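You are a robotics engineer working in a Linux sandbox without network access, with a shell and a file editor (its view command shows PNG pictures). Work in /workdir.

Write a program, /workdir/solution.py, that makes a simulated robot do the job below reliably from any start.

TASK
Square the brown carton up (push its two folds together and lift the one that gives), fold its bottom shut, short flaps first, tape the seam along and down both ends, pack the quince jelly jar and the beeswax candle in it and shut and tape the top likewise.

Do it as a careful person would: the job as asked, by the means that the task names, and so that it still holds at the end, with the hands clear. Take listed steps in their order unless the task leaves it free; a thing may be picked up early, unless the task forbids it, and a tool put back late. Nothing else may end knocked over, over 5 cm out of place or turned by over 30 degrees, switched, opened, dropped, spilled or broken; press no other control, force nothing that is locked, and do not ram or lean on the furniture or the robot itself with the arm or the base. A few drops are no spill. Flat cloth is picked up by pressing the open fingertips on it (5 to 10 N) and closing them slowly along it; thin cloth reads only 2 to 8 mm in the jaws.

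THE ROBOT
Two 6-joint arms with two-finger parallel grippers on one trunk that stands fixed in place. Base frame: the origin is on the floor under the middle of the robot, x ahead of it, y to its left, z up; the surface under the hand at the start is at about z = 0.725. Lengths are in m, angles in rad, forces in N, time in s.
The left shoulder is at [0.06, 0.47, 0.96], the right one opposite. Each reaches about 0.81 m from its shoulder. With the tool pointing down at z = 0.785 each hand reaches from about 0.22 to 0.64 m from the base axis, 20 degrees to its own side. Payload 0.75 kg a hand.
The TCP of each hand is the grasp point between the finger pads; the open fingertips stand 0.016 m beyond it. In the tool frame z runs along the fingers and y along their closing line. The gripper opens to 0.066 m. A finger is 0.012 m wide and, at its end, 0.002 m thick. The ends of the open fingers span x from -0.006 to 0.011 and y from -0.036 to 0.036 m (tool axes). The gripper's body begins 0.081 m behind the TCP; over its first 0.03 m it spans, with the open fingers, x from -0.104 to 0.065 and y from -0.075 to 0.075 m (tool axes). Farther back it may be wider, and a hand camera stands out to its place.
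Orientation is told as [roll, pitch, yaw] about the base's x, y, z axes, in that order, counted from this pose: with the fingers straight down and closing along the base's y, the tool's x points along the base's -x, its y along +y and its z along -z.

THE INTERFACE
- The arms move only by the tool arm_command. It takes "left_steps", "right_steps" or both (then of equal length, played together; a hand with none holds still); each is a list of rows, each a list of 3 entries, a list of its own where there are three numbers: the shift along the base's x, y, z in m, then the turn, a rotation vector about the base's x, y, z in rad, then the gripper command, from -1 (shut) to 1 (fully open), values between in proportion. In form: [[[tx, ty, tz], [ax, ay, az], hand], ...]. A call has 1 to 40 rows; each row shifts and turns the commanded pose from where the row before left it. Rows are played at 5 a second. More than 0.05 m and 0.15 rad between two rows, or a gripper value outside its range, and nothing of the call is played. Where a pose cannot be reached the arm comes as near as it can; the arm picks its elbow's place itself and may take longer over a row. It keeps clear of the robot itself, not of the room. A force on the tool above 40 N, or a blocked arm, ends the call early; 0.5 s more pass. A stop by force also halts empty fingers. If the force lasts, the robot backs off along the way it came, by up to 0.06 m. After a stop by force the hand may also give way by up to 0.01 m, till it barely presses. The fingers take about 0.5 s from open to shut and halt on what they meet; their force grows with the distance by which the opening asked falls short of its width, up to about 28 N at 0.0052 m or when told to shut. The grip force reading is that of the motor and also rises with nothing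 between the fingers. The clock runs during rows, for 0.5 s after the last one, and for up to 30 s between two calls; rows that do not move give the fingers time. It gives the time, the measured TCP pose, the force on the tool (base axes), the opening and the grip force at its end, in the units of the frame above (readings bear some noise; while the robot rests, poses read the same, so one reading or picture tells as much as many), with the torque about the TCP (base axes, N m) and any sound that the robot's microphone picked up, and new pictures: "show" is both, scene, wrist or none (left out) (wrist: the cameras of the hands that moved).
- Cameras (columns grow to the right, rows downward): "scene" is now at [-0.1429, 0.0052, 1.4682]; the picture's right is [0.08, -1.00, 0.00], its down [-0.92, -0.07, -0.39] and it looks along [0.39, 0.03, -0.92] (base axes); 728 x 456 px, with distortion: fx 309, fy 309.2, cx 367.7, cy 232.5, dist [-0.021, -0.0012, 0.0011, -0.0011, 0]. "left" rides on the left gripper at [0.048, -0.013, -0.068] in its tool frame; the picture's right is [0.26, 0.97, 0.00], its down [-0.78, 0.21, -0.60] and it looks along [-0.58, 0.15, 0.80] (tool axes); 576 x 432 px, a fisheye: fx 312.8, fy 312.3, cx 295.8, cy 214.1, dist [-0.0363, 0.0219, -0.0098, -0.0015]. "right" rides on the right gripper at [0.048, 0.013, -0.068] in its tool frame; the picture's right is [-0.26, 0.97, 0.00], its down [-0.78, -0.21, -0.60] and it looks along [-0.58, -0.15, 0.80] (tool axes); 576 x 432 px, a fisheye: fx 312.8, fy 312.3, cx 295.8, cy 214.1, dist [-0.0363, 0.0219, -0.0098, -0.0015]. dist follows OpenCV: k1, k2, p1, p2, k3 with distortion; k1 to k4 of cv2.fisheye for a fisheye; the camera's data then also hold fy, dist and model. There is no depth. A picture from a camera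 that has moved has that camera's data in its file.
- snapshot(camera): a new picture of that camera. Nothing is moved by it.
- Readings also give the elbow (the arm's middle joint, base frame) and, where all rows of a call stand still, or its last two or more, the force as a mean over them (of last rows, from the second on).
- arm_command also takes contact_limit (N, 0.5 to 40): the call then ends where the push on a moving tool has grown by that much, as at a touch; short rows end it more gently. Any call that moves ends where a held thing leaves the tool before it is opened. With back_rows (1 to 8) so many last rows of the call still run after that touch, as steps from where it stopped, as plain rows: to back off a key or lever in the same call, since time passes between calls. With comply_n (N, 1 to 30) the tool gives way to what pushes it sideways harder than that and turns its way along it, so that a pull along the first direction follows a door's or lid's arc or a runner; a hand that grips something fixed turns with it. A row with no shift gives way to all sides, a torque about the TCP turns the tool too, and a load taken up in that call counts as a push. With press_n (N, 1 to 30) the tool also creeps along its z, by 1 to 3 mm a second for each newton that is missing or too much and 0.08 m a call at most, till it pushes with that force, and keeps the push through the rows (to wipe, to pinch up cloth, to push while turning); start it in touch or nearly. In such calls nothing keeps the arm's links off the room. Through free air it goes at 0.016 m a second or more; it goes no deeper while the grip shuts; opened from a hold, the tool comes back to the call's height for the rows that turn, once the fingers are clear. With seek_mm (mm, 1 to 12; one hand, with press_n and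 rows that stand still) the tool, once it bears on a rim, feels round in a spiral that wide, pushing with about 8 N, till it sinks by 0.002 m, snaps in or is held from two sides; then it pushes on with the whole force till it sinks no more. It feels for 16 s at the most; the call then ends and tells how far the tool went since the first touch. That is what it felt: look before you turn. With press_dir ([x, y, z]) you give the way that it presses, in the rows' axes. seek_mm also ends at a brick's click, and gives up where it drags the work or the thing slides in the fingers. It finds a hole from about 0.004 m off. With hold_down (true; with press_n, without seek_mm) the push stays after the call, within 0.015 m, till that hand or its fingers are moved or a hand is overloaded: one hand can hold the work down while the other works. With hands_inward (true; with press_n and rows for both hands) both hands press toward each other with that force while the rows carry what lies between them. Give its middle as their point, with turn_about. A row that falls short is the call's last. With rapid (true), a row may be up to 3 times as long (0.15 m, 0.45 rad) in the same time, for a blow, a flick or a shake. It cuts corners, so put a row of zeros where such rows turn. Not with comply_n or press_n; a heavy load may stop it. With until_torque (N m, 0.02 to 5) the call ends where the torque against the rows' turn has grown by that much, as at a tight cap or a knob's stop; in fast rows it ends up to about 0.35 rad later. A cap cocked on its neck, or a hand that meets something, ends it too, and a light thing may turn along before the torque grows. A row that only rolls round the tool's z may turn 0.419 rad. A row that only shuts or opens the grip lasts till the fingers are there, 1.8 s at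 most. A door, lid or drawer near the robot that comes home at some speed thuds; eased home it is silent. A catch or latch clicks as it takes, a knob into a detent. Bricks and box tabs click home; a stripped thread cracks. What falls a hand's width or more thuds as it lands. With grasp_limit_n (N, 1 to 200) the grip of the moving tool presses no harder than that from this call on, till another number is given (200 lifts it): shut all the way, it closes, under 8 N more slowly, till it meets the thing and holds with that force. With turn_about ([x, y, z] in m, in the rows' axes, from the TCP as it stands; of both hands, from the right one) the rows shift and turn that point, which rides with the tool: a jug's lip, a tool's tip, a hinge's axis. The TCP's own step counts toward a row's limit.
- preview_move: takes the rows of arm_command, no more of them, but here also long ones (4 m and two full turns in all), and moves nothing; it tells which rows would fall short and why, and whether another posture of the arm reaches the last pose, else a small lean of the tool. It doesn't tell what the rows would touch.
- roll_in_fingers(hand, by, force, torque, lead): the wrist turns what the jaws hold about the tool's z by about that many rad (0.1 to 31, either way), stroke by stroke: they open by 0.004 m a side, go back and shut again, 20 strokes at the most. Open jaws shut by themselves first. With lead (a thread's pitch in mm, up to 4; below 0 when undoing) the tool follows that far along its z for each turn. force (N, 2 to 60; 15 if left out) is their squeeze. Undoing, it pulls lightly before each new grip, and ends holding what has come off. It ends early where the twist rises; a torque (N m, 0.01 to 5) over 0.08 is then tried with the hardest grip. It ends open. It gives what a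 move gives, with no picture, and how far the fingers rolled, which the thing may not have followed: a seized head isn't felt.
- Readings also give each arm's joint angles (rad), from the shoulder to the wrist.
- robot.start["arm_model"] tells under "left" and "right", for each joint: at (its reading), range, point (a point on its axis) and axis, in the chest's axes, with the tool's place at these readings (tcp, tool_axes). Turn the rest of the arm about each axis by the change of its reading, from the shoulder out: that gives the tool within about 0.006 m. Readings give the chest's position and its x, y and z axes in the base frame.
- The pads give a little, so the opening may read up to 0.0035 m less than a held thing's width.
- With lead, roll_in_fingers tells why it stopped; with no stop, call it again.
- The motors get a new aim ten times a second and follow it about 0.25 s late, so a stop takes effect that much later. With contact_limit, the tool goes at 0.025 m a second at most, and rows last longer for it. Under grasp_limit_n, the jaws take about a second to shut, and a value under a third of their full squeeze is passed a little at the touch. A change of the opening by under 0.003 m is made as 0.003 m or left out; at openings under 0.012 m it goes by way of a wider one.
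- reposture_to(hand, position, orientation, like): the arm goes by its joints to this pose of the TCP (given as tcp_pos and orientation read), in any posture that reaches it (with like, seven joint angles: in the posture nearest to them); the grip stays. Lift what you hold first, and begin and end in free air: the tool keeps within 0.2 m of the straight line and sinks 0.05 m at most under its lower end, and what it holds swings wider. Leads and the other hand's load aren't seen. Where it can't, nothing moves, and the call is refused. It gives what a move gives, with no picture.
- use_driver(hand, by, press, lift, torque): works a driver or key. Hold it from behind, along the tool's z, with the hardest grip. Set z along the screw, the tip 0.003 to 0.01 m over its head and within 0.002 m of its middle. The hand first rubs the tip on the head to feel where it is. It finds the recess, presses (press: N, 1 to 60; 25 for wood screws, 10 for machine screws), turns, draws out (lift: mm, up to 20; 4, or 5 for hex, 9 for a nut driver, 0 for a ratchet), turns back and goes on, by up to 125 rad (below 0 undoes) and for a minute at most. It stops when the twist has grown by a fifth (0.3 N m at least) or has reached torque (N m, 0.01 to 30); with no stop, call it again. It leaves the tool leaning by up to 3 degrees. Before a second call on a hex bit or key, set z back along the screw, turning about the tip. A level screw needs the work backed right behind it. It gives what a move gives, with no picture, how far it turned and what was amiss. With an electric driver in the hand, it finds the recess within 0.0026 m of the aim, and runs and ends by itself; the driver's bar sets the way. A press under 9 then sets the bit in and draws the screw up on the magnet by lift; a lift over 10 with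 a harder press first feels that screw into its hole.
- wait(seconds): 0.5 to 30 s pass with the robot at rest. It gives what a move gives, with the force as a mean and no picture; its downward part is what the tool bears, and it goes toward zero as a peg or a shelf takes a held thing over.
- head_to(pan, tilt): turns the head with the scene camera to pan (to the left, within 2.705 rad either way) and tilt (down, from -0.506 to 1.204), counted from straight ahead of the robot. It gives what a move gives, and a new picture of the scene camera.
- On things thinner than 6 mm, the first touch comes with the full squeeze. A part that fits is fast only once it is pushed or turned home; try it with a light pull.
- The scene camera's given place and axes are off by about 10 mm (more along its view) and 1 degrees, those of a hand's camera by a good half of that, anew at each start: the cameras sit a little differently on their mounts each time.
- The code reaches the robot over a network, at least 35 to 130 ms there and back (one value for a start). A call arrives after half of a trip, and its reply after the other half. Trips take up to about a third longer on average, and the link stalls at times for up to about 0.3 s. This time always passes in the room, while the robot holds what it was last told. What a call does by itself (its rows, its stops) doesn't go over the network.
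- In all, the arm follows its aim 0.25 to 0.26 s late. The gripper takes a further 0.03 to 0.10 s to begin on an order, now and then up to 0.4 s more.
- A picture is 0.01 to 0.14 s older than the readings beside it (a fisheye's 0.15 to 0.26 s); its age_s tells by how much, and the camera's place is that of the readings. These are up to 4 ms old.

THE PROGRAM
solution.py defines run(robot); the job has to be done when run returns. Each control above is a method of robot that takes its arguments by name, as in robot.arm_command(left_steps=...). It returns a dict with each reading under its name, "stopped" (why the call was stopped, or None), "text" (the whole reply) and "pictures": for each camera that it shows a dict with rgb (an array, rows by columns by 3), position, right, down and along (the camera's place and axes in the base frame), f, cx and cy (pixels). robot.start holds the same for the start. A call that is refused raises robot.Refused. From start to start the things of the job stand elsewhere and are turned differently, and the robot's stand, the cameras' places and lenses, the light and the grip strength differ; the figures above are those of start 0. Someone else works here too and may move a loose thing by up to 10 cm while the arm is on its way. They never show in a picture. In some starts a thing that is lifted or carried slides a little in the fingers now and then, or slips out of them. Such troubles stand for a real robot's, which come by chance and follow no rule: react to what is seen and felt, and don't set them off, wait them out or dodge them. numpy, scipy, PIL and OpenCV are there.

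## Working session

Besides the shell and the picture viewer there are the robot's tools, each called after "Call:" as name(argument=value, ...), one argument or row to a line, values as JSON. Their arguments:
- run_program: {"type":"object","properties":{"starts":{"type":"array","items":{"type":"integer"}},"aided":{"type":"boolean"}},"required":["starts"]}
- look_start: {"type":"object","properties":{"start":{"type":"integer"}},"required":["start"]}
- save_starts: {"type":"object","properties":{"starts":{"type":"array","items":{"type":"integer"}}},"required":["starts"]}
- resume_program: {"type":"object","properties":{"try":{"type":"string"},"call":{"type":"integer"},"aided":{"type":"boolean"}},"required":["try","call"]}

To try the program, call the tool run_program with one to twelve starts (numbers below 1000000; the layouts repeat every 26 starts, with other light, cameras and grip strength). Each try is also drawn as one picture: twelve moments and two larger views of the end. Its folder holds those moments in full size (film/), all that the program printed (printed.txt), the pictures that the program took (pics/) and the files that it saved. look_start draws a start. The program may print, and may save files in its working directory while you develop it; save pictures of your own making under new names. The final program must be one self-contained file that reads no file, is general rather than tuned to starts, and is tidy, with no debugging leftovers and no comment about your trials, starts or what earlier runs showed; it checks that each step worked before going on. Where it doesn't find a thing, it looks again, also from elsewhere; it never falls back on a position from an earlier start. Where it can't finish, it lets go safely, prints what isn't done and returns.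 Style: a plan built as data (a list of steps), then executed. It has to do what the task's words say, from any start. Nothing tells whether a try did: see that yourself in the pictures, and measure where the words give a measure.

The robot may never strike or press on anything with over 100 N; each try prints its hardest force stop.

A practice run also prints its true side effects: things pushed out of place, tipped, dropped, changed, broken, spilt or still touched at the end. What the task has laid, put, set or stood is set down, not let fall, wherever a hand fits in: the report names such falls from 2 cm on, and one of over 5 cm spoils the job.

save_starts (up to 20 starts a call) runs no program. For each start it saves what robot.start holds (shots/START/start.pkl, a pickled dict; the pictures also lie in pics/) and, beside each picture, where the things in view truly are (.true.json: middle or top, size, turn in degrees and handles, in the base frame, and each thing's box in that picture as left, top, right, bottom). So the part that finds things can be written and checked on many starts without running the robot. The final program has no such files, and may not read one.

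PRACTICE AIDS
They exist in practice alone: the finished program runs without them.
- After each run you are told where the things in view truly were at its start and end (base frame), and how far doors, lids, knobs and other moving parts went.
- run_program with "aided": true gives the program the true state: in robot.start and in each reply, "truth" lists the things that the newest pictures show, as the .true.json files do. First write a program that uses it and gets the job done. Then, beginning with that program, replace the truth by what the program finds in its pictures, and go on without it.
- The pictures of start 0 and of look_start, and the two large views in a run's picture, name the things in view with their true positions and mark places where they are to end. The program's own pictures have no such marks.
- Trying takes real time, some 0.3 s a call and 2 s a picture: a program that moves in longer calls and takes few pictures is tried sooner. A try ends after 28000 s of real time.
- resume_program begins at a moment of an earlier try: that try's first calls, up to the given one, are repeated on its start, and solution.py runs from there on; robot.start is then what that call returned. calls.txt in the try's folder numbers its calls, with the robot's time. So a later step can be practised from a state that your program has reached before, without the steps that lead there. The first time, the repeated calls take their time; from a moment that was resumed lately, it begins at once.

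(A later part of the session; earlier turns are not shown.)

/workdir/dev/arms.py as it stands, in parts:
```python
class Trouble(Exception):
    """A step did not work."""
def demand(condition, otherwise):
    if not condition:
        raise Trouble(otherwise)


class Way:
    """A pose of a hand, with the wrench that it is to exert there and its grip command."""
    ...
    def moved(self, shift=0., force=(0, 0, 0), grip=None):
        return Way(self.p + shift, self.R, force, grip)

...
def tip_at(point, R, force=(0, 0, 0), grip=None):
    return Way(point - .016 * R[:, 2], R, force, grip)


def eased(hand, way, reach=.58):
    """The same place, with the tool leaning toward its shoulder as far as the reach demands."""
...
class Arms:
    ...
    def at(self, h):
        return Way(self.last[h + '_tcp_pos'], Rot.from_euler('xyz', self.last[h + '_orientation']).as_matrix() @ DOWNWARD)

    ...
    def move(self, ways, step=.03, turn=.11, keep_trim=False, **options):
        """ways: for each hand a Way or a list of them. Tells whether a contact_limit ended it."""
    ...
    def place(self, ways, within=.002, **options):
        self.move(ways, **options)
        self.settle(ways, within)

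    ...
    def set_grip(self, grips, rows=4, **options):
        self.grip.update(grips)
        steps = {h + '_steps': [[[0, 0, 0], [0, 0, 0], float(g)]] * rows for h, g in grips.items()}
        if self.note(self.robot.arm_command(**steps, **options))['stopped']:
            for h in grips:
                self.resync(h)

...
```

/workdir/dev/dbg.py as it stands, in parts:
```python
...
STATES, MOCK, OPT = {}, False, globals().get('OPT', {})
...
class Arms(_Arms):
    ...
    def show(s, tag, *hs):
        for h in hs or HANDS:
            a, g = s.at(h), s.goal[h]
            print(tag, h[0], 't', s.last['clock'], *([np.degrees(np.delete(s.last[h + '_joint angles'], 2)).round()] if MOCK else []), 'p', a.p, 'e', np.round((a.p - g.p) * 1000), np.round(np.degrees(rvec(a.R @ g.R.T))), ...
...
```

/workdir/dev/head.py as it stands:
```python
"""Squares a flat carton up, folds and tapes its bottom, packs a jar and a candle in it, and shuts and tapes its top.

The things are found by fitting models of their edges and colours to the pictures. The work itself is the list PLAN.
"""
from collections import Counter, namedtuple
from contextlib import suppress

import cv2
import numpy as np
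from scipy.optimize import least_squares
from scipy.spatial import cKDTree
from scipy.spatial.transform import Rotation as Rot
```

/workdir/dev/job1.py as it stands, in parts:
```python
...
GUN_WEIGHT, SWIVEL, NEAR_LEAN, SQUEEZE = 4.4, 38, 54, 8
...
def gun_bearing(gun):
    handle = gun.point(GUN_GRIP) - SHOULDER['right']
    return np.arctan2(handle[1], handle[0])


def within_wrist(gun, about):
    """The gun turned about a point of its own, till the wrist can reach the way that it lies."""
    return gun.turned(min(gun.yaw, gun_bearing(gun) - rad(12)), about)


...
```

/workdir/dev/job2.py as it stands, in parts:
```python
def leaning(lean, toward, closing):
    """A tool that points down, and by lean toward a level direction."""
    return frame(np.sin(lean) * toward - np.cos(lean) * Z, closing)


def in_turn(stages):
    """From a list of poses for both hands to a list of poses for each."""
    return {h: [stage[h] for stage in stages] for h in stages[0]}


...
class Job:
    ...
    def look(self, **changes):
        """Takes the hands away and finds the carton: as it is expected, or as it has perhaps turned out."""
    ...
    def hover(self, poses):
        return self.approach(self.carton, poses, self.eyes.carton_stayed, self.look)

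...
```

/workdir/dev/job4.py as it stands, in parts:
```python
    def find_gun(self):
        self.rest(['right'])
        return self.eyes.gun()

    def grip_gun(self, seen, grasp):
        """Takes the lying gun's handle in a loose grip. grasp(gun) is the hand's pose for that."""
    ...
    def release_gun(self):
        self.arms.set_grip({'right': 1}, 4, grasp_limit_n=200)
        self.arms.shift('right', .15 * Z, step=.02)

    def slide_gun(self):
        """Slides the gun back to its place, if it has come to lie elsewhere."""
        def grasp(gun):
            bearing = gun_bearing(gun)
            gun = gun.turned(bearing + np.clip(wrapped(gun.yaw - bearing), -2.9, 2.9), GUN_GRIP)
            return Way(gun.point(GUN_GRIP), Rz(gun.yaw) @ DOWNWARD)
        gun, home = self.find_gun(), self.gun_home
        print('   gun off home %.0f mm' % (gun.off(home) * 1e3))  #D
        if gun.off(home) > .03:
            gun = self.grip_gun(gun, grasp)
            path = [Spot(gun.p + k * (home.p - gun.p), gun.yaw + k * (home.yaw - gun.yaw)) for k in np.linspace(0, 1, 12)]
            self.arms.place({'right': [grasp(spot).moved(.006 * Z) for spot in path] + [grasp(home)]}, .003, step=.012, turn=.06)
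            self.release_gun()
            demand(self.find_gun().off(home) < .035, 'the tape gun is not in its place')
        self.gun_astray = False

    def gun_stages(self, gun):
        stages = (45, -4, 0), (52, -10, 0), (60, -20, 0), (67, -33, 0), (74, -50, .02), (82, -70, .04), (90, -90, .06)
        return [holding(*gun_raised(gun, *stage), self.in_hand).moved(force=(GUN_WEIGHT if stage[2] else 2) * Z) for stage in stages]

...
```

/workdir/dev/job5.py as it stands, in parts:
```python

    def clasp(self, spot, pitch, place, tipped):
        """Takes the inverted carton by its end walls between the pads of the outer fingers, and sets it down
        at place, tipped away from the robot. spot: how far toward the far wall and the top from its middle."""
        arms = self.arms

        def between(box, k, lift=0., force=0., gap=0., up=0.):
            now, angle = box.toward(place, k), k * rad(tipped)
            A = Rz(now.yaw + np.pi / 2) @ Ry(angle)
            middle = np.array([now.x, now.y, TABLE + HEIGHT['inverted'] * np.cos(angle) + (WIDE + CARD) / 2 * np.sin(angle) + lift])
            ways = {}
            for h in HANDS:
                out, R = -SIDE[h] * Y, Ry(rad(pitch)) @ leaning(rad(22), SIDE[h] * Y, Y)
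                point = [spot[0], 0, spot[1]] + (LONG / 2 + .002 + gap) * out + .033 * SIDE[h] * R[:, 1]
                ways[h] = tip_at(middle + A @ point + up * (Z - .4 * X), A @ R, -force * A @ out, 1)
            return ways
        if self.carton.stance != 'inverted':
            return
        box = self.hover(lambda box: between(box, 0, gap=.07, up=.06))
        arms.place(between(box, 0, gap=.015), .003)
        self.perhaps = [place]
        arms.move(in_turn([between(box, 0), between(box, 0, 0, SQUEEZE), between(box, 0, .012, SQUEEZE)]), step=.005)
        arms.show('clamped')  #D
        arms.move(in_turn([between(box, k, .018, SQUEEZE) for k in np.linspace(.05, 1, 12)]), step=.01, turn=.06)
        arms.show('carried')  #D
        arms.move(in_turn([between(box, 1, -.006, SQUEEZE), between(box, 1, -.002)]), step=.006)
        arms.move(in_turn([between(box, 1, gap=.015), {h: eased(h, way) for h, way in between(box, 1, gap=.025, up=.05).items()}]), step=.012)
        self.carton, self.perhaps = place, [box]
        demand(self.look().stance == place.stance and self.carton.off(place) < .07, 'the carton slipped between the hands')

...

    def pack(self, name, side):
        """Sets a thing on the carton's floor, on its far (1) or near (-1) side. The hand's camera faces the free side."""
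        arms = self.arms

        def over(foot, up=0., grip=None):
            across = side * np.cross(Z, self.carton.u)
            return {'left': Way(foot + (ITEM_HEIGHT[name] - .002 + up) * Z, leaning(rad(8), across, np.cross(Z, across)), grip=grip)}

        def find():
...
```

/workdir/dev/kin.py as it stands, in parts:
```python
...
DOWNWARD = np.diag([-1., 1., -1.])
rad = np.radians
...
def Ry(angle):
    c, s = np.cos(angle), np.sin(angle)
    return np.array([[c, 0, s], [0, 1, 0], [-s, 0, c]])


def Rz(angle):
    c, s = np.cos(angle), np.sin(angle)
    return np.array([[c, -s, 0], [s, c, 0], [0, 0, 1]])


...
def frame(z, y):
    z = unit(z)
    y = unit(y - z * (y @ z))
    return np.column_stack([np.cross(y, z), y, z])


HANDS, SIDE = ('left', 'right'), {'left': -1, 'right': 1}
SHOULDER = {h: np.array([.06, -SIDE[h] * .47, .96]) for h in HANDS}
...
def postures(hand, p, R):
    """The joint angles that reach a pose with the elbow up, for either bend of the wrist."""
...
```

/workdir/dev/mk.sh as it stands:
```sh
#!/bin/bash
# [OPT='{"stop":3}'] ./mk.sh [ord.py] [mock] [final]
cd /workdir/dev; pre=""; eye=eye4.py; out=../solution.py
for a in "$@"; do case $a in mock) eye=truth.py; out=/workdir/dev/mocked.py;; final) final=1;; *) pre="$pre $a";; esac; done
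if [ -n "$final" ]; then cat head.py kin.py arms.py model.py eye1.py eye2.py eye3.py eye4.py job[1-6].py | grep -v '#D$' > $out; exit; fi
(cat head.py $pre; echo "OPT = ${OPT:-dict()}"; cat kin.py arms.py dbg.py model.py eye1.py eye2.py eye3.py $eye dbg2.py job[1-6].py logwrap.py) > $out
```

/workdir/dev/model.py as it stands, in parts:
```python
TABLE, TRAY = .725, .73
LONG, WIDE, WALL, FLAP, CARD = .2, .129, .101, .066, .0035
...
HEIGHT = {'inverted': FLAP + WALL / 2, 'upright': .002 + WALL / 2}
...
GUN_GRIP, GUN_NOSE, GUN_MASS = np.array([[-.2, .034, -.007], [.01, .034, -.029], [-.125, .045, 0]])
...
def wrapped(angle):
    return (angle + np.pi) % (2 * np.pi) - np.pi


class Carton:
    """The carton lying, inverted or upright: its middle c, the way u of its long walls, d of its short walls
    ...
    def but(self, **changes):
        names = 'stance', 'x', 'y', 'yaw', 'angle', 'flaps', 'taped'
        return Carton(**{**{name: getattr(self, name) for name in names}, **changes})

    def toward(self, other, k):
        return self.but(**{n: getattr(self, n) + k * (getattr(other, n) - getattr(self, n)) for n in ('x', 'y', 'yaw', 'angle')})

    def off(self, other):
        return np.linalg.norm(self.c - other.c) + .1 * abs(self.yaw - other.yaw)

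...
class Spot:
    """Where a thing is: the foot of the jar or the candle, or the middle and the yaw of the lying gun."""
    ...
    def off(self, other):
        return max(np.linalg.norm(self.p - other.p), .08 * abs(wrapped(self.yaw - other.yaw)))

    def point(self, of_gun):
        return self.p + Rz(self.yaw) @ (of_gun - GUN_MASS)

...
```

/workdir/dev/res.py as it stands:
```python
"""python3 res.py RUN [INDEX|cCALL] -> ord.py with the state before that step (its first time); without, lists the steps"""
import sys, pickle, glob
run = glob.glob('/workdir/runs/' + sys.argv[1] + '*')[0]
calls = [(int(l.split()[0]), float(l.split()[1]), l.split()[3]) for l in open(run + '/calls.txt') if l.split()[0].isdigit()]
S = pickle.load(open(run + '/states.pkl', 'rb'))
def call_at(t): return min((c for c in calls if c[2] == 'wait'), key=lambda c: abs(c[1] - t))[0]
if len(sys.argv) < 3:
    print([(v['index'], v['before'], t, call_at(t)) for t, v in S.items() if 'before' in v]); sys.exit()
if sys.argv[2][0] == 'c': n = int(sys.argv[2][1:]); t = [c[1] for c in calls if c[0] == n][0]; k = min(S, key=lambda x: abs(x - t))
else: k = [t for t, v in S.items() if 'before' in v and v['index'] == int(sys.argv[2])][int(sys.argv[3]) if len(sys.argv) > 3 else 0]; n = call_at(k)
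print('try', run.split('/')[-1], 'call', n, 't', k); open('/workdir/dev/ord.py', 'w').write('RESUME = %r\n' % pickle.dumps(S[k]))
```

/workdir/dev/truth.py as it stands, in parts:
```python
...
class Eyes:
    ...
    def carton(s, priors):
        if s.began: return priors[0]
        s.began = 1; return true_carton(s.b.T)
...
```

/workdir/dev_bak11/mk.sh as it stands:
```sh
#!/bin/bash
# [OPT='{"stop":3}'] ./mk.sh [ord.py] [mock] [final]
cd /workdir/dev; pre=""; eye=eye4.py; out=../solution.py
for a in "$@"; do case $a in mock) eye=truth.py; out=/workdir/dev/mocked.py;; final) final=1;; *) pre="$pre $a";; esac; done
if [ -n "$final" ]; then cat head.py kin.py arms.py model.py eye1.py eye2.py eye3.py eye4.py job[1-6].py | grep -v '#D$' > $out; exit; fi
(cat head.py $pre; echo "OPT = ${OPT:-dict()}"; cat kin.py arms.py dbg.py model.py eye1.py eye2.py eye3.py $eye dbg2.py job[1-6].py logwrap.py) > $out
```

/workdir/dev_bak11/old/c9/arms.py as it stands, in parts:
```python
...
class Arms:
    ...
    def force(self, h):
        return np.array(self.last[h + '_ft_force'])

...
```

```bash
cd /workdir/dev; python3 - <<'E'
s=open('job4.py').read()
a=s.index('    def slide_gun'); b=s.index('    def gun_stages')
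s=s[:a]+'''    def slide_gun(self):
        """Slides the gun back to its place, if it has come to lie elsewhere. A wide turn is made away from the carton."""
        def grasp(gun):
            bearing = gun_bearing(gun)
            return Way(gun.point(GUN_GRIP), Rz(np.clip(gun.yaw, bearing - 2.9, bearing + 2.9)) @ DOWNWARD)
        gun, home = self.find_gun(), self.gun_home
        print('   gun off home %.0f mm' % (gun.off(home) * 1e3))  #D
        if gun.off(home) > .03:
            gun = unwound(self.grip_gun(gun, lambda gun: grasp(unwound(gun))))
            self.arms.set_grip({'right': -1}, 4, grasp_limit_n=200)
            aside = np.array([.4, min(home.p[1], -.39), home.p[2]])
            stations = [gun] + [Spot(aside, yaw) for yaw in (gun.yaw, home.yaw) if abs(gun.yaw - home.yaw) > .7] + [home]
            path = [a.toward(b, k) for a, b in zip(stations, stations[1:]) for k in np.linspace(0, 1, 10)]
            self.arms.place({'right': [grasp(spot).moved(.004 * Z) for spot in path] + [grasp(home)]}, .003, step=.012, turn=.06)
            self.release_gun()
            demand(self.find_gun().off(home) < .035, 'the tape gun is not in its place')
        self.gun_astray = False

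'''+s[b:]
open('job4.py','w').write(s)
s=open('job1.py').read()
s=s.replace('''def within_wrist(''','''def unwound(gun):
    """The gun with its yaw counted from the middle of the wrist's range."""
    return Spot(gun.p, gun_bearing(gun) + wrapped(gun.yaw - gun_bearing(gun)))


def within_wrist(''')
open('job1.py','w').write(s)
s=open('model.py').read()
s=s.replace('''    def point(self, of_gun):''','''    def toward(self, other, k):
        return Spot(self.p + k * (other.p - self.p), self.yaw + k * (other.yaw - self.yaw))

    def point(self, of_gun):''')
open('model.py','w').write(s)
s=open('job5.py').read()
a=s.index('    def clasp'); b=s.index('    def pack')
s=s[:a]+'''    def clasp(self, spots, pitch, place, tipped):
        """Takes the inverted carton by its end walls between the pads of the outer fingers, and sets it down at place,
        tipped away from the robot. spots: where to try it, toward the far wall and the top from the walls' middle."""
        arms = self.arms

        def between(box, k, lift=0., force=0., gap=0., up=0.):
            now, angle = box.toward(place, k), k * rad(tipped)
            A = Rz(now.yaw + np.pi / 2) @ Ry(angle)
            middle = np.array([now.x, now.y, TABLE + HEIGHT['inverted'] * np.cos(angle) + (WIDE + CARD) / 2 * np.sin(angle) + lift])
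            ways = {}
            for h in HANDS:
                out, R = -SIDE[h] * Y, Ry(rad(pitch)) @ leaning(rad(26), SIDE[h] * Y, Y)
                point = [spot[0], 0, spot[1]] + (LONG / 2 + .002 + gap) * out + .033 * SIDE[h] * R[:, 1]
                ways[h] = eased(h, tip_at(middle + A @ point + up * (Z - .4 * X), A @ R, -force * A @ out, 1), .59)
            return ways

        def squeeze(box, gap):
            """Tells by how much each hand has gone in too far for the force."""
            arms.move(between(box, 0, 0, SQUEEZE, gap), step=.005)
            arms.show('clamped')  #D
            return np.mean([SIDE[h] * (arms.goal[h].p - arms.at(h).p) @ box.u for h in HANDS]) * (not MOCK)  #D
            return np.mean([SIDE[h] * (arms.goal[h].p - arms.at(h).p) @ box.u for h in HANDS])
        if self.carton.stance != 'inverted':
            return
        for spot in spots:
            box = self.hover(lambda box: between(box, 0, gap=.07, up=.06))
            arms.place(between(box, 0, gap=.015), .003)
            arms.move(between(box, 0), step=.005)
            gap = -max(0, squeeze(box, 0))
            if gap > -.004 or squeeze(box, gap) < .005:
                break
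            arms.move(in_turn([between(box, 0, gap=gap), between(box, 0, gap=.03), between(box, 0, gap=.07, up=.06)]), step=.012)
            self.look()
        else:
            raise Trouble('the end walls were missed')
        self.perhaps = [place, place.but(stance='upright', taped=False)]
        arms.move(between(box, 0, .012, SQUEEZE, gap), step=.005)
        arms.move(in_turn([between(box, k, .018, SQUEEZE, gap) for k in np.linspace(.05, 1, 12)]), step=.01, turn=.06)
        arms.show('carried')  #D
        arms.move(in_turn([between(box, 1, -.006, SQUEEZE, gap), between(box, 1, -.002)]), step=.006)
        arms.move(in_turn([between(box, 1, gap=.015), between(box, 1, gap=.025, up=.05)]), step=.012)
        self.carton, self.perhaps = place, [box]
        demand(self.look().stance == place.stance and self.carton.off(place) < .07, 'the carton slipped between the hands')

    def straighten(self):
        self.clasp([(0, WALL / 2 - depth) for depth in (.016, .025)], -15, self.carton.but(x=.44, y=0., yaw=-np.pi / 2), 0)

    def lay_down(self):
        """Tips the inverted carton, so that it lies with its open end toward the robot."""
        spots = [(depth - WIDE / 2, -.015) for depth in (.02, .028, .036)]
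        self.clasp(spots, -63, Carton('lying', .45, 0., -np.pi / 2, taped=True), 90)

'''+s[b:]
open('job5.py','w').write(s)
E
grep -n "OPT" truth.py mock.py | head; ./mk.sh mock; NEAR=.012 python3 mock.py ../shots/7 2>&1 | grep -v -E "^(crease|press|rolled|clamped|carried|ready|pressed|up|span|grip|hold|pinch|turned|down|in |creased|one|two|nose|above|held|[0-9{])" | cut -c1-220 | head -80
```

```text
truth.py:16:        if 'gun' in OPT and s.b.job.gun_astray: return Spot(s.b.job.gun_home.p + [*OPT['gun'][:2], 0], rad(OPT.pop('gun')[2]))
==== STEP 0 begin t 0.0
==== STEP 1 square t 4.6
   STOP touch
   STOP touch
   STOP touch
   STOP touch
   TRUE wall 2 b[0 ? 0 0] t[0 ? 0 0] ton [0.4, 0.05, 0.727] y-94.0 t0
>> try 0.0015 0.007 70.0
==== STEP 2 stand t 61.8
   ## near stand:1155 {'left-board': 0.01}
   ## near stand:1156 {'left-board': 0.009, 'right-board': 0.011}
   ## near set_grip:273 {'left-board': 0.01, 'right-board': 0.011}
   STOP touch
==== STEP 3 fold_short t 89.9
==== STEP 4 fold_long t 116.4
==== STEP 5 hold_shut t 145.4
==== STEP 6 take_gun t 161.0
==== STEP 7 tape_far_end t 188.0
back  -68 -11  -25 F -1 -0 op 0.0 
harder 9
harder 11
harder 13
==== STEP 8 tape_seam t 216.9
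   ## near tape_seam:1447 {'left-box': -0.027}
harder 9
harder 11
harder 13
==== STEP 9 tape_near_end t 253.3
   ## near tape_near_end:1462 {'left-box': 0.005}
back   64   5  -10 F -1 -0 op 0.0 rrrrrrrrrrrrrrrrrrrrrrrrrrr
harder 9
harder 11
harder 13
harder 9
harder 11
harder 13
   ## near roll:1414 {'gun-box': 0.012}
   ## near roll:1414 {'gun-box': 0.003}
   ## near roll:1414 {'gun-box': -0.005}
   ## near roll:1414 {'gun-box': -0.013}
   ## near roll:1414 {'gun-box': -0.021}
   ## near roll:1414 {'gun-box': -0.029}
   ## near roll:1419 {'gun-box': -0.014}
sounds rrrrrrrrrrrrrrrrrrrrrrrrrrrrrrrrrrrrrrrrrrrrr
   ## near tape_near_end:1474 {'left-box': 0.009}
==== STEP 10 return_gun t 311.1
   ## near lay_gun:1346 {'gun-table': 0.001}
   ## near set_grip:273 {'gun-table': 0.002}
   ## near swivel_gun:1305 {'right-board': 0.012, 'gun-board': 0.001, 'gun-table': -0.133}
   ## near set_grip:273 {'right-board': 0.012}
   gun off home 3 mm
==== STEP 11 check_tape t 341.5
==== STEP 12 straighten t 341.5
==== STEP 13 lay_down t 364.9
   ## near clasp:1506 {'left-limit': 0.004, 'right-limit': 0.002}
   ## near clasp:1507 {'left-limit': 0.009, 'right-limit': 0.007}
==== STEP 14 stand t 390.7
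   STOP touch
==== STEP 15 pack t 421.0
   TRUE wall 2 b[0 ? 0 0] t[0 ? 0 0] ton [0.4, 0.05, 0.727] y-94.0 t0
   STOP touch
   TRUE wall 2 b[0 ? 0 0] t[0 ? 0 0] ton [0.4, 0.05, 0.727] y-94.0 t0
==== STEP 16 pack t 452.9
   TRUE wall 2 b[0 ? 0 0] t[0 ? 0 0] ton [0.4, 0.05, 0.727] y-94.0 t0
   STOP touch
   TRUE wall 2 b[0 ? 0 0] t[0 ? 0 0] ton [0.4, 0.05, 0.727] y-94.0 t0
==== STEP 17 fold_short t 493.2
==== STEP 18 fold_long t 519.9
==== STEP 19 hold_shut t 549.1
   ## near hold_shut:1253 {'left-board': 0.002}
==== STEP 20 take_gun t 564.7
==== STEP 21 tape_far_end t 591.7
back  -65 -14  -24 F -1 -0 op 0.0 rrrrrrrrrrrrrrrrrrrrrrrrrrrrrrrrrrrrrrrrrrrrrs
harder 9
harder 11
harder 13
==== STEP 22 tape_seam t 621.1
   ## near tape_seam:1447 {'left-board': -0.0, 'left-box': -0.021}
harder 9
harder 11
```

```bash
cd /workdir/dev; cat mock.py | head -70; sed -n '1500,1512p' mocked.py; NEAR=.012 python3 mock.py ../shots/7 2>&1 | sed -n '/STEP 12/,/STEP 14/p' | cut -c1-200
```

```text
"""Kinematic dry run: python3 mock.py RUNDIR CALL  |  python3 mock.py shots/N"""
import sys, pickle, runpy, copy, json, os
sys.path.insert(0, '/workdir/dev')
from geo import *
GP = gun_pts()
class Mock:
    mock = True
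    class Refused(Exception): pass
    def __init__(s, src, call=None):
        s.truth = {}
        if call is None:
            st = pickle.load(open(src + '/start.pkl', 'rb'))
            for c in ('scene', 'left', 'right'):
                for t in json.load(open(f'{src}/pics/000_{c}.true.json'))['things']: s.truth[t['name']] = t
        else:
            log = pickle.load(open(src + '/log.pkl', 'rb')); st = {}
            for n, kw, r in log[:call + 1 if call >= 0 else None]:
                st.update(r)
                for t in r.get('truth') or []: s.truth[t['name']] = t
        s.st = st; st['truth'] = list(s.truth.values()); s.start = copy.deepcopy(st); s.n = 0
        if call is not None and 'RESUME' in open('/workdir/dev/mocked.py').read()[:40000]: s.fix = True
        s.pose = {h: (np.array(st[h + '_tcp_pos']), rpy2R(st[h + '_orientation'])) for h in SH}
    def reply(s): s.n += 1; s.st['stopped'] = None; s.st['text'] = ''; s.st['mock'] = True; s.st['pictures'] = {'scene': None, 'left': None, 'right': None}; r = copy.deepcopy(s.st); r['pictures'] = {c: {} for c in r['pictures']}; return r
    W = {}
    C = None
    def world(s, **kw):
        if 'carton' in kw:
            c = kw.pop('carton'); v = np.cross(c.t, c.u)
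            if c.stance == 'lying': s.C = (c.c, np.column_stack([c.u, Z, c.t]), np.array([.1 + .0645 * abs(np.cos(c.angle)), .002 + .0645 * np.sin(c.angle), .1165]))
            else:
                up = .066 * max(np.cos(c.flaps).max(), 0); lo = .725; hi = c.top[2] + up
                s.C = (np.r_[c.c[:2], (lo + hi) / 2], np.column_stack([c.u, v, Z]), np.array([.1035, .068, (hi - lo) / 2]))
        s.W.update(kw)
    def clash(s, worst):
        P = {h: arm_pts(h, joints(s.st, h), s.st[h + '_opening']) for h in SH}; d = {}
        far = {h: P[h][np.linalg.norm(P[h] - s.pose[h][0], axis=1) > .045] for h in SH}
        d['hands'] = dpts(P['left'], P['right'])
        for h in SH:
            d[h + '-board'] = dboard(P[h]); d[h + '-table'] = far[h][:, 2].min() - .725
            if s.travel and s.C: d[h + '-travel'] = dbox(P[h], *s.C)
            for n, b in s.W.items():
                if n != 'gun' and b is not None: d[h + '-' + n] = dbox(far[h], *b)
        if s.W.get('gun') is not None:
            p, R = s.pose['right']; o, G = s.W['gun']; g = p + (o + GP @ G.T) @ R.T
            d['gun-left'] = dpts(g, P['left']); d['gun-board'] = dboard(g); body = GP[:, 0] < -.03
            d['gun-table'] = g[:, 2].min() - .725
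            for n, b in s.W.items():
                if n != 'gun' and b is not None: d['gun-' + n] = dbox(g[body], *b)
        for k, v in d.items(): worst[k] = min(worst.get(k, 9), v)
    def arm_command(s, **kw):
        hs = [h for h in SH if kw.get(h + '_steps')]; bad = {}; worst = {}
        n = len(kw[hs[0] + '_steps']); assert n <= 40
        touch = 'contact_limit' in kw
        import traceback; s.travel = any(f.name == 'travel' for f in traceback.extract_stack())
        if touch: n = max(1, int(n * .55))
        for i in range(n):
            for h in hs:
                t, a, g = kw[h + '_steps'][i]; p, R = s.pose[h]; q = joints(s.st, h)
                assert np.linalg.norm(t) <= .05 and np.linalg.norm(a) <= .15 and -1 <= g <= 1, (t, a, g)
                p = p + t; R = rot(a) @ R; qs = ik(h, p, R)
                if not qs: bad[h] = ('reach', p)
                else:
                    q1 = min(qs, key=lambda x: np.abs(x - q).sum())
                    if margin(q1) < 0 or np.abs(q1 - q).max() > .6: bad[h] = ('limit/jump', np.degrees(q).round(), np.degrees(q1).round())
                    q = q1; worst[h + '-limit'] = min(worst.get(h + '-limit', 9), margin(q) / 5); worst[h + '-q5'] = min(worst.get(h + '-q5', 9), abs(q[4]) / 10)
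                s.pose[h] = p, R; s.st[h + '_tcp_pos'] = np.round(p, 4).tolist(); s.st[h + '_orientation'] = R2rpy(R).tolist(); s.st[h + '_joint angles'] = np.insert(q, 2, 0).tolist()
                s.st[h + '_opening'] = round((g + 1) * .033, 4)
            s.clash(worst)
        if bad: print('!!!!!!', bad)
        near = {k: round(float(v), 3) for k, v in worst.items() if v < float(os.environ.get('NEAR', .015)) and (k.split('-')[0] not in SH or k.split('-')[0] in hs)}
            return np.mean([SIDE[h] * (arms.goal[h].p - arms.at(h).p) @ box.u for h in HANDS]) * (not MOCK)  #D
            return np.mean([SIDE[h] * (arms.goal[h].p - arms.at(h).p) @ box.u for h in HANDS])
        if self.carton.stance != 'inverted':
            return
        for spot in spots:
            box = self.hover(lambda box: between(box, 0, gap=.07, up=.06))
            arms.place(between(box, 0, gap=.015), .003)
            arms.move(between(box, 0), step=.005)
            gap = -max(0, squeeze(box, 0))
            if gap > -.004 or squeeze(box, gap) < .005:
                break
            arms.move(in_turn([between(box, 0, gap=gap), between(box, 0, gap=.03), between(box, 0, gap=.07, up=.06)]), step=.012)
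            self.look()
==== STEP 12 straighten t 341.5
clamped l t 351.1 [ 69.  35.  73. -31.  60. 133.] p [ 0.343 -0.015  0.907] e [16.  5.  3.] [-0. -1.  1.] F [0.3, 0.5, -0.3] op 0.066
clamped r t 351.1 [ 35.  36.  71.  32.  73. -35.] p [ 0.429 -0.088  0.909] e [-25.  25.   5.] [1. 1. 3.] F [1.2, 0.2, -0.1] op 0.066
carried l t 357.3 [45. 23. 90. 16. 39. 30.] p [0.418 0.061 0.925] e [-14. -18.   3.] [-1.  0. -2.] F [0.3, 0.5, -0.3] op 0.066
carried r t 357.3 [45. 22. 91. 15. 39. 31.] p [ 0.416 -0.062  0.93 ] e [-16.  18.   8.] [ 1. -0.  2.] F [1.2, 0.2, -0.1] op 0.066
==== STEP 13 lay_down t 364.9
   ## near clasp:1506 {'left-limit': 0.004, 'right-limit': 0.002}
   ## near clasp:1507 {'left-limit': 0.009, 'right-limit': 0.007}
clamped l t 373.7 [  66.   30.  122. -133.   45.  171.] p [0.357 0.063 0.843] e [-13. -16.   3.] [-0. -0. -3.] F [0.3, 0.5, -0.3] op 0.066
clamped r t 373.7 [  66.   31.  122. -133.   45.  171.] p [ 0.357 -0.062  0.841] e [-13.  17.   1.] [ 0. -0.  3.] F [1.2, 0.2, -0.1] op 0.066
carried l t 382.3 [35. 50. 53. 37. 85. 34.] p [0.432 0.06  0.882] e [-16. -20.   2.] [-1.  1. -2.] F [0.3, 0.5, -0.3] op 0.066
carried r t 382.3 [35. 50. 53. 37. 85. 34.] p [ 0.432 -0.059  0.88 ] e [-16.  21.   0.] [1. 1. 2.] F [1.2, 0.2, -0.1] op 0.066
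==== STEP 14 stand t 390.7
```

```bash
cd /workdir/dev; cat > t33.py <<'E'
exec(open('head.py').read()+open('kin.py').read()+open('arms.py').read()+open('model.py').read())
def leaning(lean, toward, closing): return frame(np.sin(lean) * toward - np.cos(lean) * Z, closing)
def between(box, place, k, spot, pitch, lean, lift=0, gap=0, up=0, roll=0):
    now, angle = box.toward(place, k), k * rad(90)
    A = Rz(now.yaw + np.pi / 2) @ Ry(angle)
    middle = np.array([now.x, now.y, TABLE + HEIGHT['inverted'] * np.cos(angle) + (WIDE + CARD) / 2 * np.sin(angle) + lift])
    ways = {}
    for h in HANDS:
        out, R = -SIDE[h] * Y, Ry(rad(pitch)) @ leaning(rad(lean), SIDE[h] * Y, Y)
        point = [spot[0], 0, spot[1]] + (LONG / 2 + .002 + gap) * out + .033 * SIDE[h] * R[:, 1]
        ways[h] = tip_at(middle + A @ point + up * (Z - .4 * X), A @ R @ Rz(roll))
    return ways
np.set_printoptions(precision=3, suppress=True, linewidth=200)
place = Carton('lying', .45, 0., -np.pi / 2)
for x in (.44,.46):
  for pitch in (-63,-58,-54):
    for lean in (22,26):
        box = Carton('inverted', x, 0., -np.pi/2)
        o=[]
        for kw in (dict(k=0,gap=.07,up=.06),dict(k=0,gap=.015),dict(k=0),dict(k=1,lift=.018)):
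            w = between(box, place, spot=(.02-WIDE/2,-.015), pitch=pitch, lean=lean, **kw)['left']
            q = postures('left', w.p, w.R)
            o.append((np.degrees(q[0][3:]).round() if q else None, round(np.linalg.norm(w.p-.2*w.R[:,2]-SHOULDER['left']),3)))
        print(x,pitch,lean,*o)
E
python3 t33.py
```

```text
0.44 -63 22 (array([-124.,   44.,  163.]), np.float64(0.277)) (array([-127.,   46.,  167.]), np.float64(0.338)) (array([-124.,   46.,  165.]), np.float64(0.352)) (array([33., 89., 36.]), np.float64(0.575))
0.44 -63 26 (array([-133.,   43.,  170.]), np.float64(0.266)) (array([-135.,   46.,  174.]), np.float64(0.327)) (array([-133.,   45.,  171.]), np.float64(0.34)) (array([36., 85., 33.]), np.float64(0.565))
0.44 -58 22 (array([-120.,   37.,  158.]), np.float64(0.283)) (array([-124.,   40.,  165.]), np.float64(0.341)) (array([-121.,   39.,  162.]), np.float64(0.354)) (array([36., 96., 39.]), np.float64(0.587))
0.44 -58 26 (array([-130.,   35.,  167.]), np.float64(0.272)) (array([-134.,   39.,  173.]), np.float64(0.33)) (array([-131.,   39.,  170.]), np.float64(0.343)) (array([39., 91., 36.]), np.float64(0.577))
0.44 -54 22 (array([-115.,   31.,  154.]), np.float64(0.289)) (array([-121.,   34.,  162.]), np.float64(0.344)) (array([-117.,   34.,  159.]), np.float64(0.357)) (array([ 38., 102.,  42.]), np.float64(0.596))
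0.44 -54 26 (array([-127.,   29.,  164.]), np.float64(0.278)) (array([-132.,   34.,  171.]), np.float64(0.333)) (array([-129.,   33.,  168.]), np.float64(0.346)) (array([41., 96., 39.]), np.float64(0.586))
0.46 -63 22 (array([-127.,   42.,  163.]), np.float64(0.286)) (array([-129.,   45.,  167.]), np.float64(0.347)) (array([-126.,   44.,  165.]), np.float64(0.36)) (array([33., 89., 36.]), np.float64(0.575))
0.46 -63 26 (array([-137.,   41.,  170.]), np.float64(0.276)) (array([-138.,   45.,  174.]), np.float64(0.336)) (array([-135.,   44.,  171.]), np.float64(0.349)) (array([36., 85., 33.]), np.float64(0.565))
0.46 -58 22 (array([-123.,   35.,  159.]), np.float64(0.293)) (array([-126.,   38.,  165.]), np.float64(0.35)) (array([-123.,   37.,  162.]), np.float64(0.363)) (array([36., 96., 39.]), np.float64(0.587))
0.46 -58 26 (array([-134.,   33.,  168.]), np.float64(0.282)) (array([-137.,   37.,  173.]), np.float64(0.34)) (array([-133.,   37.,  170.]), np.float64(0.352)) (array([39., 91., 36.]), np.float64(0.577))
0.46 -54 22 (array([-118.,   29.,  154.]), np.float64(0.299)) (array([-123.,   32.,  162.]), np.float64(0.354)) (array([-119.,   32.,  158.]), np.float64(0.367)) (array([ 38., 102.,  42.]), np.float64(0.596))
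0.46 -54 26 (array([-131.,   27.,  165.]), np.float64(0.288)) (array([-135.,   32.,  171.]), np.float64(0.343)) (array([-131.,   31.,  168.]), np.float64(0.356)) (array([41., 96., 39.]), np.float64(0.586))
```

```bash
cd /workdir/dev; cp job5.py /tmp/job5.py; sed -i 's/leaning(rad(26), SIDE\[h\] \* Y, Y)/leaning(rad(26), SIDE[h] * Y, Y if not tipped else -Y)/; s/+ .033 \* SIDE\[h\] \* R\[:, 1\]/- .033 * np.sign(R[:, 1] @ out) * R[:, 1]/' job5.py; OPT='{"stop":14}' ./mk.sh mock;  NEAR=.03 python3 mock.py ../shots/7 2>&1 | sed -n '/STEP 12/,/STEP 14/p' | cut -c1-200; grep -n "def arm_pts" -A22 geo.py
```

```text
==== STEP 12 straighten t 341.5
clamped l t 351.1 [ 69.  35.  73. -31.  60. 133.] p [ 0.343 -0.015  0.907] e [16.  5.  3.] [-0. -1.  1.] F [0.3, 0.5, -0.3] op 0.066
clamped r t 351.1 [ 35.  36.  71.  32.  73. -35.] p [ 0.429 -0.088  0.909] e [-25.  25.   5.] [1. 1. 3.] F [1.2, 0.2, -0.1] op 0.066
carried l t 357.3 [45. 23. 90. 16. 39. 30.] p [0.418 0.061 0.925] e [-14. -18.   3.] [-1.  0. -2.] F [0.3, 0.5, -0.3] op 0.066
carried r t 357.3 [45. 22. 91. 15. 39. 31.] p [ 0.416 -0.062  0.93 ] e [-16.  18.   8.] [ 1. -0.  2.] F [1.2, 0.2, -0.1] op 0.066
==== STEP 13 lay_down t 364.9
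   ## near approach:1015 {'left-board': -0.001, 'left-travel': 0.029, 'right-board': -0.003, 'right-travel': 0.028}
   ## near clasp:1506 {'left-board': -0.023, 'right-board': -0.024}
   ## near clasp:1507 {'left-board': -0.024, 'right-board': -0.024}
   ## near squeeze:1498 {'left-board': -0.033, 'right-board': -0.035}
clamped l t 376.3 [  66.   30.  122. -133.   45.   -9.] p [0.357 0.063 0.843] e [-13. -16.   3.] [-0. -0. -3.] F [0.3, 0.5, -0.3] op 0.066
clamped r t 376.3 [  66.   31.  122. -133.   45.   -9.] p [ 0.357 -0.062  0.841] e [-13.  17.   1.] [ 0. -0.  3.] F [1.2, 0.2, -0.1] op 0.066
   ## near clasp:1516 {'left-board': -0.026, 'right-board': -0.026}
   ## near clasp:1517 {'left-q5': 0.023, 'right-q5': 0.023, 'left-board': -0.007, 'right-board': -0.008}
carried l t 384.9 [  35.   50.   53.   37.   85. -146.] p [0.432 0.06  0.882] e [-16. -20.   2.] [-1.  1. -2.] F [0.3, 0.5, -0.3] op 0.066
carried r t 384.9 [  35.   50.   53.   37.   85. -146.] p [ 0.432 -0.059  0.88 ] e [-16.  21.   0.] [1. 1. 2.] F [1.2, 0.2, -0.1] op 0.066
==== STEP 14 stand t 396.9
16:def arm_pts(h, q, op=0.):
17-    p, F, pts, _ = fk(h, q, True); el, wr = pts[2], pts[4]
18-    d = unit(wr - el); u = unit(np.cross(d, Z + .01)); v = np.cross(d, u); a = np.linspace(0, 2 * np.pi, 8, endpoint=False)
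19-    fore = np.vstack([el + (wr - el) * k + .036 * (np.outer(np.cos(a), u) + np.outer(np.sin(a), v)) for k in np.linspace(0, 1, 12)])
20-    return np.vstack([p + hand_pts(op) @ F.T, fore])
21-def gun_pts():
22-    a = np.linspace(0, 2 * np.pi, 20, endpoint=False); P = []
23-    for z in (-.029, 0, .025):
24-        P += [np.c_[.012 * np.cos(a[::2]), .012 * np.sin(a[::2]), z + 0 * a[::2]], np.c_[-.11 + .055 * np.cos(a), .058 + .055 * np.sin(a), z + 0 * a], [[-.014, .026, z]]]
25-    P += [boxpts([-.295, .023, -.015], [-.174, .045, .015], (8, 2, 2)), [[-.174 * k, -.008 + .03 * k, -.029] for k in np.linspace(0, 1, 10)]]
26-    return np.vstack(P)
27-def dbox(P, c, A, half):
28-    d = np.abs((P - c) @ A) - half
29-    return (np.linalg.norm(np.maximum(d, 0), axis=1) + np.minimum(d.max(1), 0)).min()
30-def dboard(P): return dbox(P, np.array([-.1, 0, .733]), np.eye(3), np.array([.3, .7, .1]))
31-def dpts(P, Q):
32-    from scipy.spatial import cKDTree
33-    return cKDTree(P).query(Q)[0].min()
```

```bash
cd /workdir/dev; cp /tmp/job5.py job5.py; sed -i 's/leaning(rad(26), SIDE\[h\] \* Y, Y)/leaning(rad(22), SIDE[h] * Y, Y)/; s/for depth in (.02, .028, .036)/for depth in (.021, .029, .036)/; s/for depth in (.016, .025)/for depth in (.015, .024)/' job5.py; OPT='{"gun":[0.05,0.1,-157],"stop":14}' ./mk.sh mock;  NEAR=.012 python3 mock.py ../shots/1 2>&1 | sed -n '/STEP 10/,/STEP 14/p' | cut -c1-200; python3 res.py 082_start5 13; OPT='{"stop":15}' ./mk.sh ord.py
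```

```text
==== STEP 10 return_gun t 309.2
   ## near lay_gun:1346 {'gun-table': 0.001}
nose down r t 321.4 [  15.    5.  118.    2.   62. -163.] p [ 0.366 -0.381  0.889] e [-2. -0.  0.] [-0. -1. -0.] F [-0.7, -0.4, -0.7] op 0.0
   ## near set_grip:273 {'gun-table': 0.002}
   ## near swivel_gun:1305 {'right-board': 0.011, 'gun-board': 0.005, 'gun-table': -0.133}
   ## near set_grip:273 {'right-board': 0.011}
   gun off home 222 mm
grip r t 355.4 [  29.   43.   87.    0.   50. -166.] p [ 0.48  -0.24   0.747] e [0. 0. 0.] [ 0. -0. -0.] F [-0.7, -0.4, -0.7] op 0.0
==== STEP 11 check_tape t 382.3
==== STEP 12 straighten t 382.3
clamped l t 391.7 [ 68.  37.  68. -27.  65. 130.] p [ 0.345 -0.015  0.906] e [16.  5.  3.] [-0. -1.  1.] F [0.2, -0.1, 0.1] op 0.066
clamped r t 391.7 [ 36.  34.  72.  29.  70. -33.] p [ 0.43  -0.086  0.911] e [-24.  25.   8.] [1. 1. 3.] F [-0.7, -0.4, -0.7] op 0.066
carried l t 397.9 [47. 24. 87.  9. 43. 36.] p [0.419 0.059 0.924] e [-14. -19.   3.] [-1.  0. -2.] F [0.2, -0.1, 0.1] op 0.066
carried r t 397.9 [47. 23. 87.  8. 43. 37.] p [ 0.42  -0.058  0.933] e [-13.  20.  11.] [ 1. -1.  2.] F [-0.7, -0.4, -0.7] op 0.066
==== STEP 13 lay_down t 405.5
clamped l t 414.8 [  67.   31.  119. -124.   45.  164.] p [0.359 0.061 0.842] e [-13. -17.   3.] [-0. -0. -3.] F [0.2, -0.1, 0.1] op 0.066
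clamped r t 414.8 [  67.   31.  119. -124.   45.  164.] p [ 0.36  -0.06   0.842] e [-13.  17.   3.] [ 0. -0.  3.] F [-0.7, -0.4, -0.7] op 0.066
carried l t 423.4 [36. 53. 48. 34. 89. 36.] p [0.431 0.058 0.879] e [-16. -20.   2.] [-1.  0. -2.] F [0.2, -0.1, 0.1] op 0.066
carried r t 423.4 [36. 53. 47. 34. 90. 36.] p [ 0.431 -0.057  0.879] e [-16.  20.   2.] [1. 0. 2.] F [-0.7, -0.4, -0.7] op 0.066
==== STEP 14 stand t 432.0
try 082_start5 call 304 t 522.9
```

Call:
resume_program(
  try="082_start5",
  call=304,
  aided=true,
)

```text
start 5: the program ran to its end; ended at 709 s after 93 calls; force stops 0; side effects: none; picture: runs/083_start5/film.png
truly, at the start (base frame, m): brown carton middle [0.341, 0.059, 0.727], turned -75.0 degrees; quince jelly jar middle [0.444, 0.301, 0.763], turned -76.0 degrees; brown carton inside top [0.298, 0.047, 0.793], turned -75.0 degrees; beeswax candle middle [0.356, 0.28, 0.76], turned 14.0 degrees; brown carton back wall middle [0.375, -0.066, 0.735], turned to 178.0 degrees (shut 90.0, open 0.0); brown carton back bottom flap middle [0.294, -0.088, 0.735], turned to 0.0 degrees (shut 90.0, open 0.0); brown carton back top flap middle [0.456, -0.045, 0.735], turned to 0.0 degrees (shut 90.0, open 0.0); brown carton left wall middle [0.332, 0.093, 0.733], turned to 2.0 degrees (shut 90.0, open 0.0); brown carton front bottom flap middle [0.26, 0.037, 0.727], turned to 0.0 degrees (shut 90.0, open 0.0); brown carton left bottom flap middle [0.255, 0.072, 0.733], turned to 0.0 degrees (shut 90.0, open 0.0); brown carton front top flap middle [0.422, 0.081, 0.727], turned to 0.0 degrees (shut 90.0, open 0.0); brown carton left top flap middle [0.409, 0.114, 0.733], turned to 0.0 degrees (shut 90.0, open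 0.0); gift tray middle [0.4, 0.29, 0.732], turned -76.0 degrees; green tape gun middle [0.357, -0.372, 0.754], turned -1.0 degrees
truly, at the end (base frame, m): brown carton middle [0.395, -0.006, 0.777], turned -91.0 degrees; quince jelly jar middle [0.444, 0.301, 0.763], turned -76.0 degrees; brown carton inside top [0.329, -0.005, 0.733], turned -91.0 degrees; beeswax candle middle [0.356, 0.28, 0.76], turned 14.0 degrees; green tape gun middle [0.361, -0.382, 0.754], turned -3.0 degrees; gift tray middle [0.4, 0.291, 0.732], turned -76.0 degrees; brown carton right top flap middle [0.327, -0.11, 0.857], turned to 1.2 degrees (shut 90.0, open 0.0); brown carton left top flap middle [0.33, 0.094, 0.857], turned to -1.2 degrees (shut 90.0, open 0.0); brown carton right wall middle [0.327, -0.11, 0.777], turned to 87.0 degrees (shut 90.0, open 0.0); brown carton left wall middle [0.33, 0.093, 0.777], turned to 87.0 degrees (shut 90.0, open 0.0); brown carton right bottom flap middle [0.326, -0.078, 0.737], turned to 101.0 degrees (shut 90.0, open 0.0); brown carton left bottom flap middle [0.331, 0.061, 0.737], turned to 100.6 degrees (shut 90.0, open 0.0); brown carton front top flap middle [0.395, -0.006, 0.861], turned to 1.1 degrees (shut 90.0, open 0.0); brown carton back top flap middle [0.262, -0.011, 0.861], turned to 1.1 degrees (shut 90.0, open 0.0)
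truly, parts that move: brown carton back wall turns from 90 (shut) to 0 (open) degrees: 178 at the start, 58.1 to 178 on the way, 93 at the end; brown carton back bottom flap turns from 90 (shut) to 0 (open) degrees: 0 at the start, -1.5 to 90.9 on the way, 90.7 at the end; brown carton back top flap turns from 90 (shut) to 0 (open) degrees: 0 at the start, -4.2 to 8.9 on the way, 1.1 at the end; brown carton left wall turns from 90 (shut) to 0 (open) degrees: 2 at the start, 2 to 121.9 on the way, 87 at the end; brown carton front bottom flap turns from 90 (shut) to 0 (open) degrees: 0 at the start, -1.5 to 91.1 on the way, 90.4 at the end; brown carton left bottom flap turns from 90 (shut) to 0 (open) degrees: 0 at the start, -0.5 to 172 on the way, 100.6 at the end; brown carton front top flap turns from 90 (shut) to 0 (open) degrees: 0 at the start, -4 to 7 on the way, 1.1 at the end; brown carton left top flap turns from 90 (shut) to 0 (open) degrees: 0 at the start, -2.6 to 2.9 on the way, -1.2 at the end
Setback (lay it on its side): the end walls were missed
Setback (lay it on its side): the carton slipped between the hands
```

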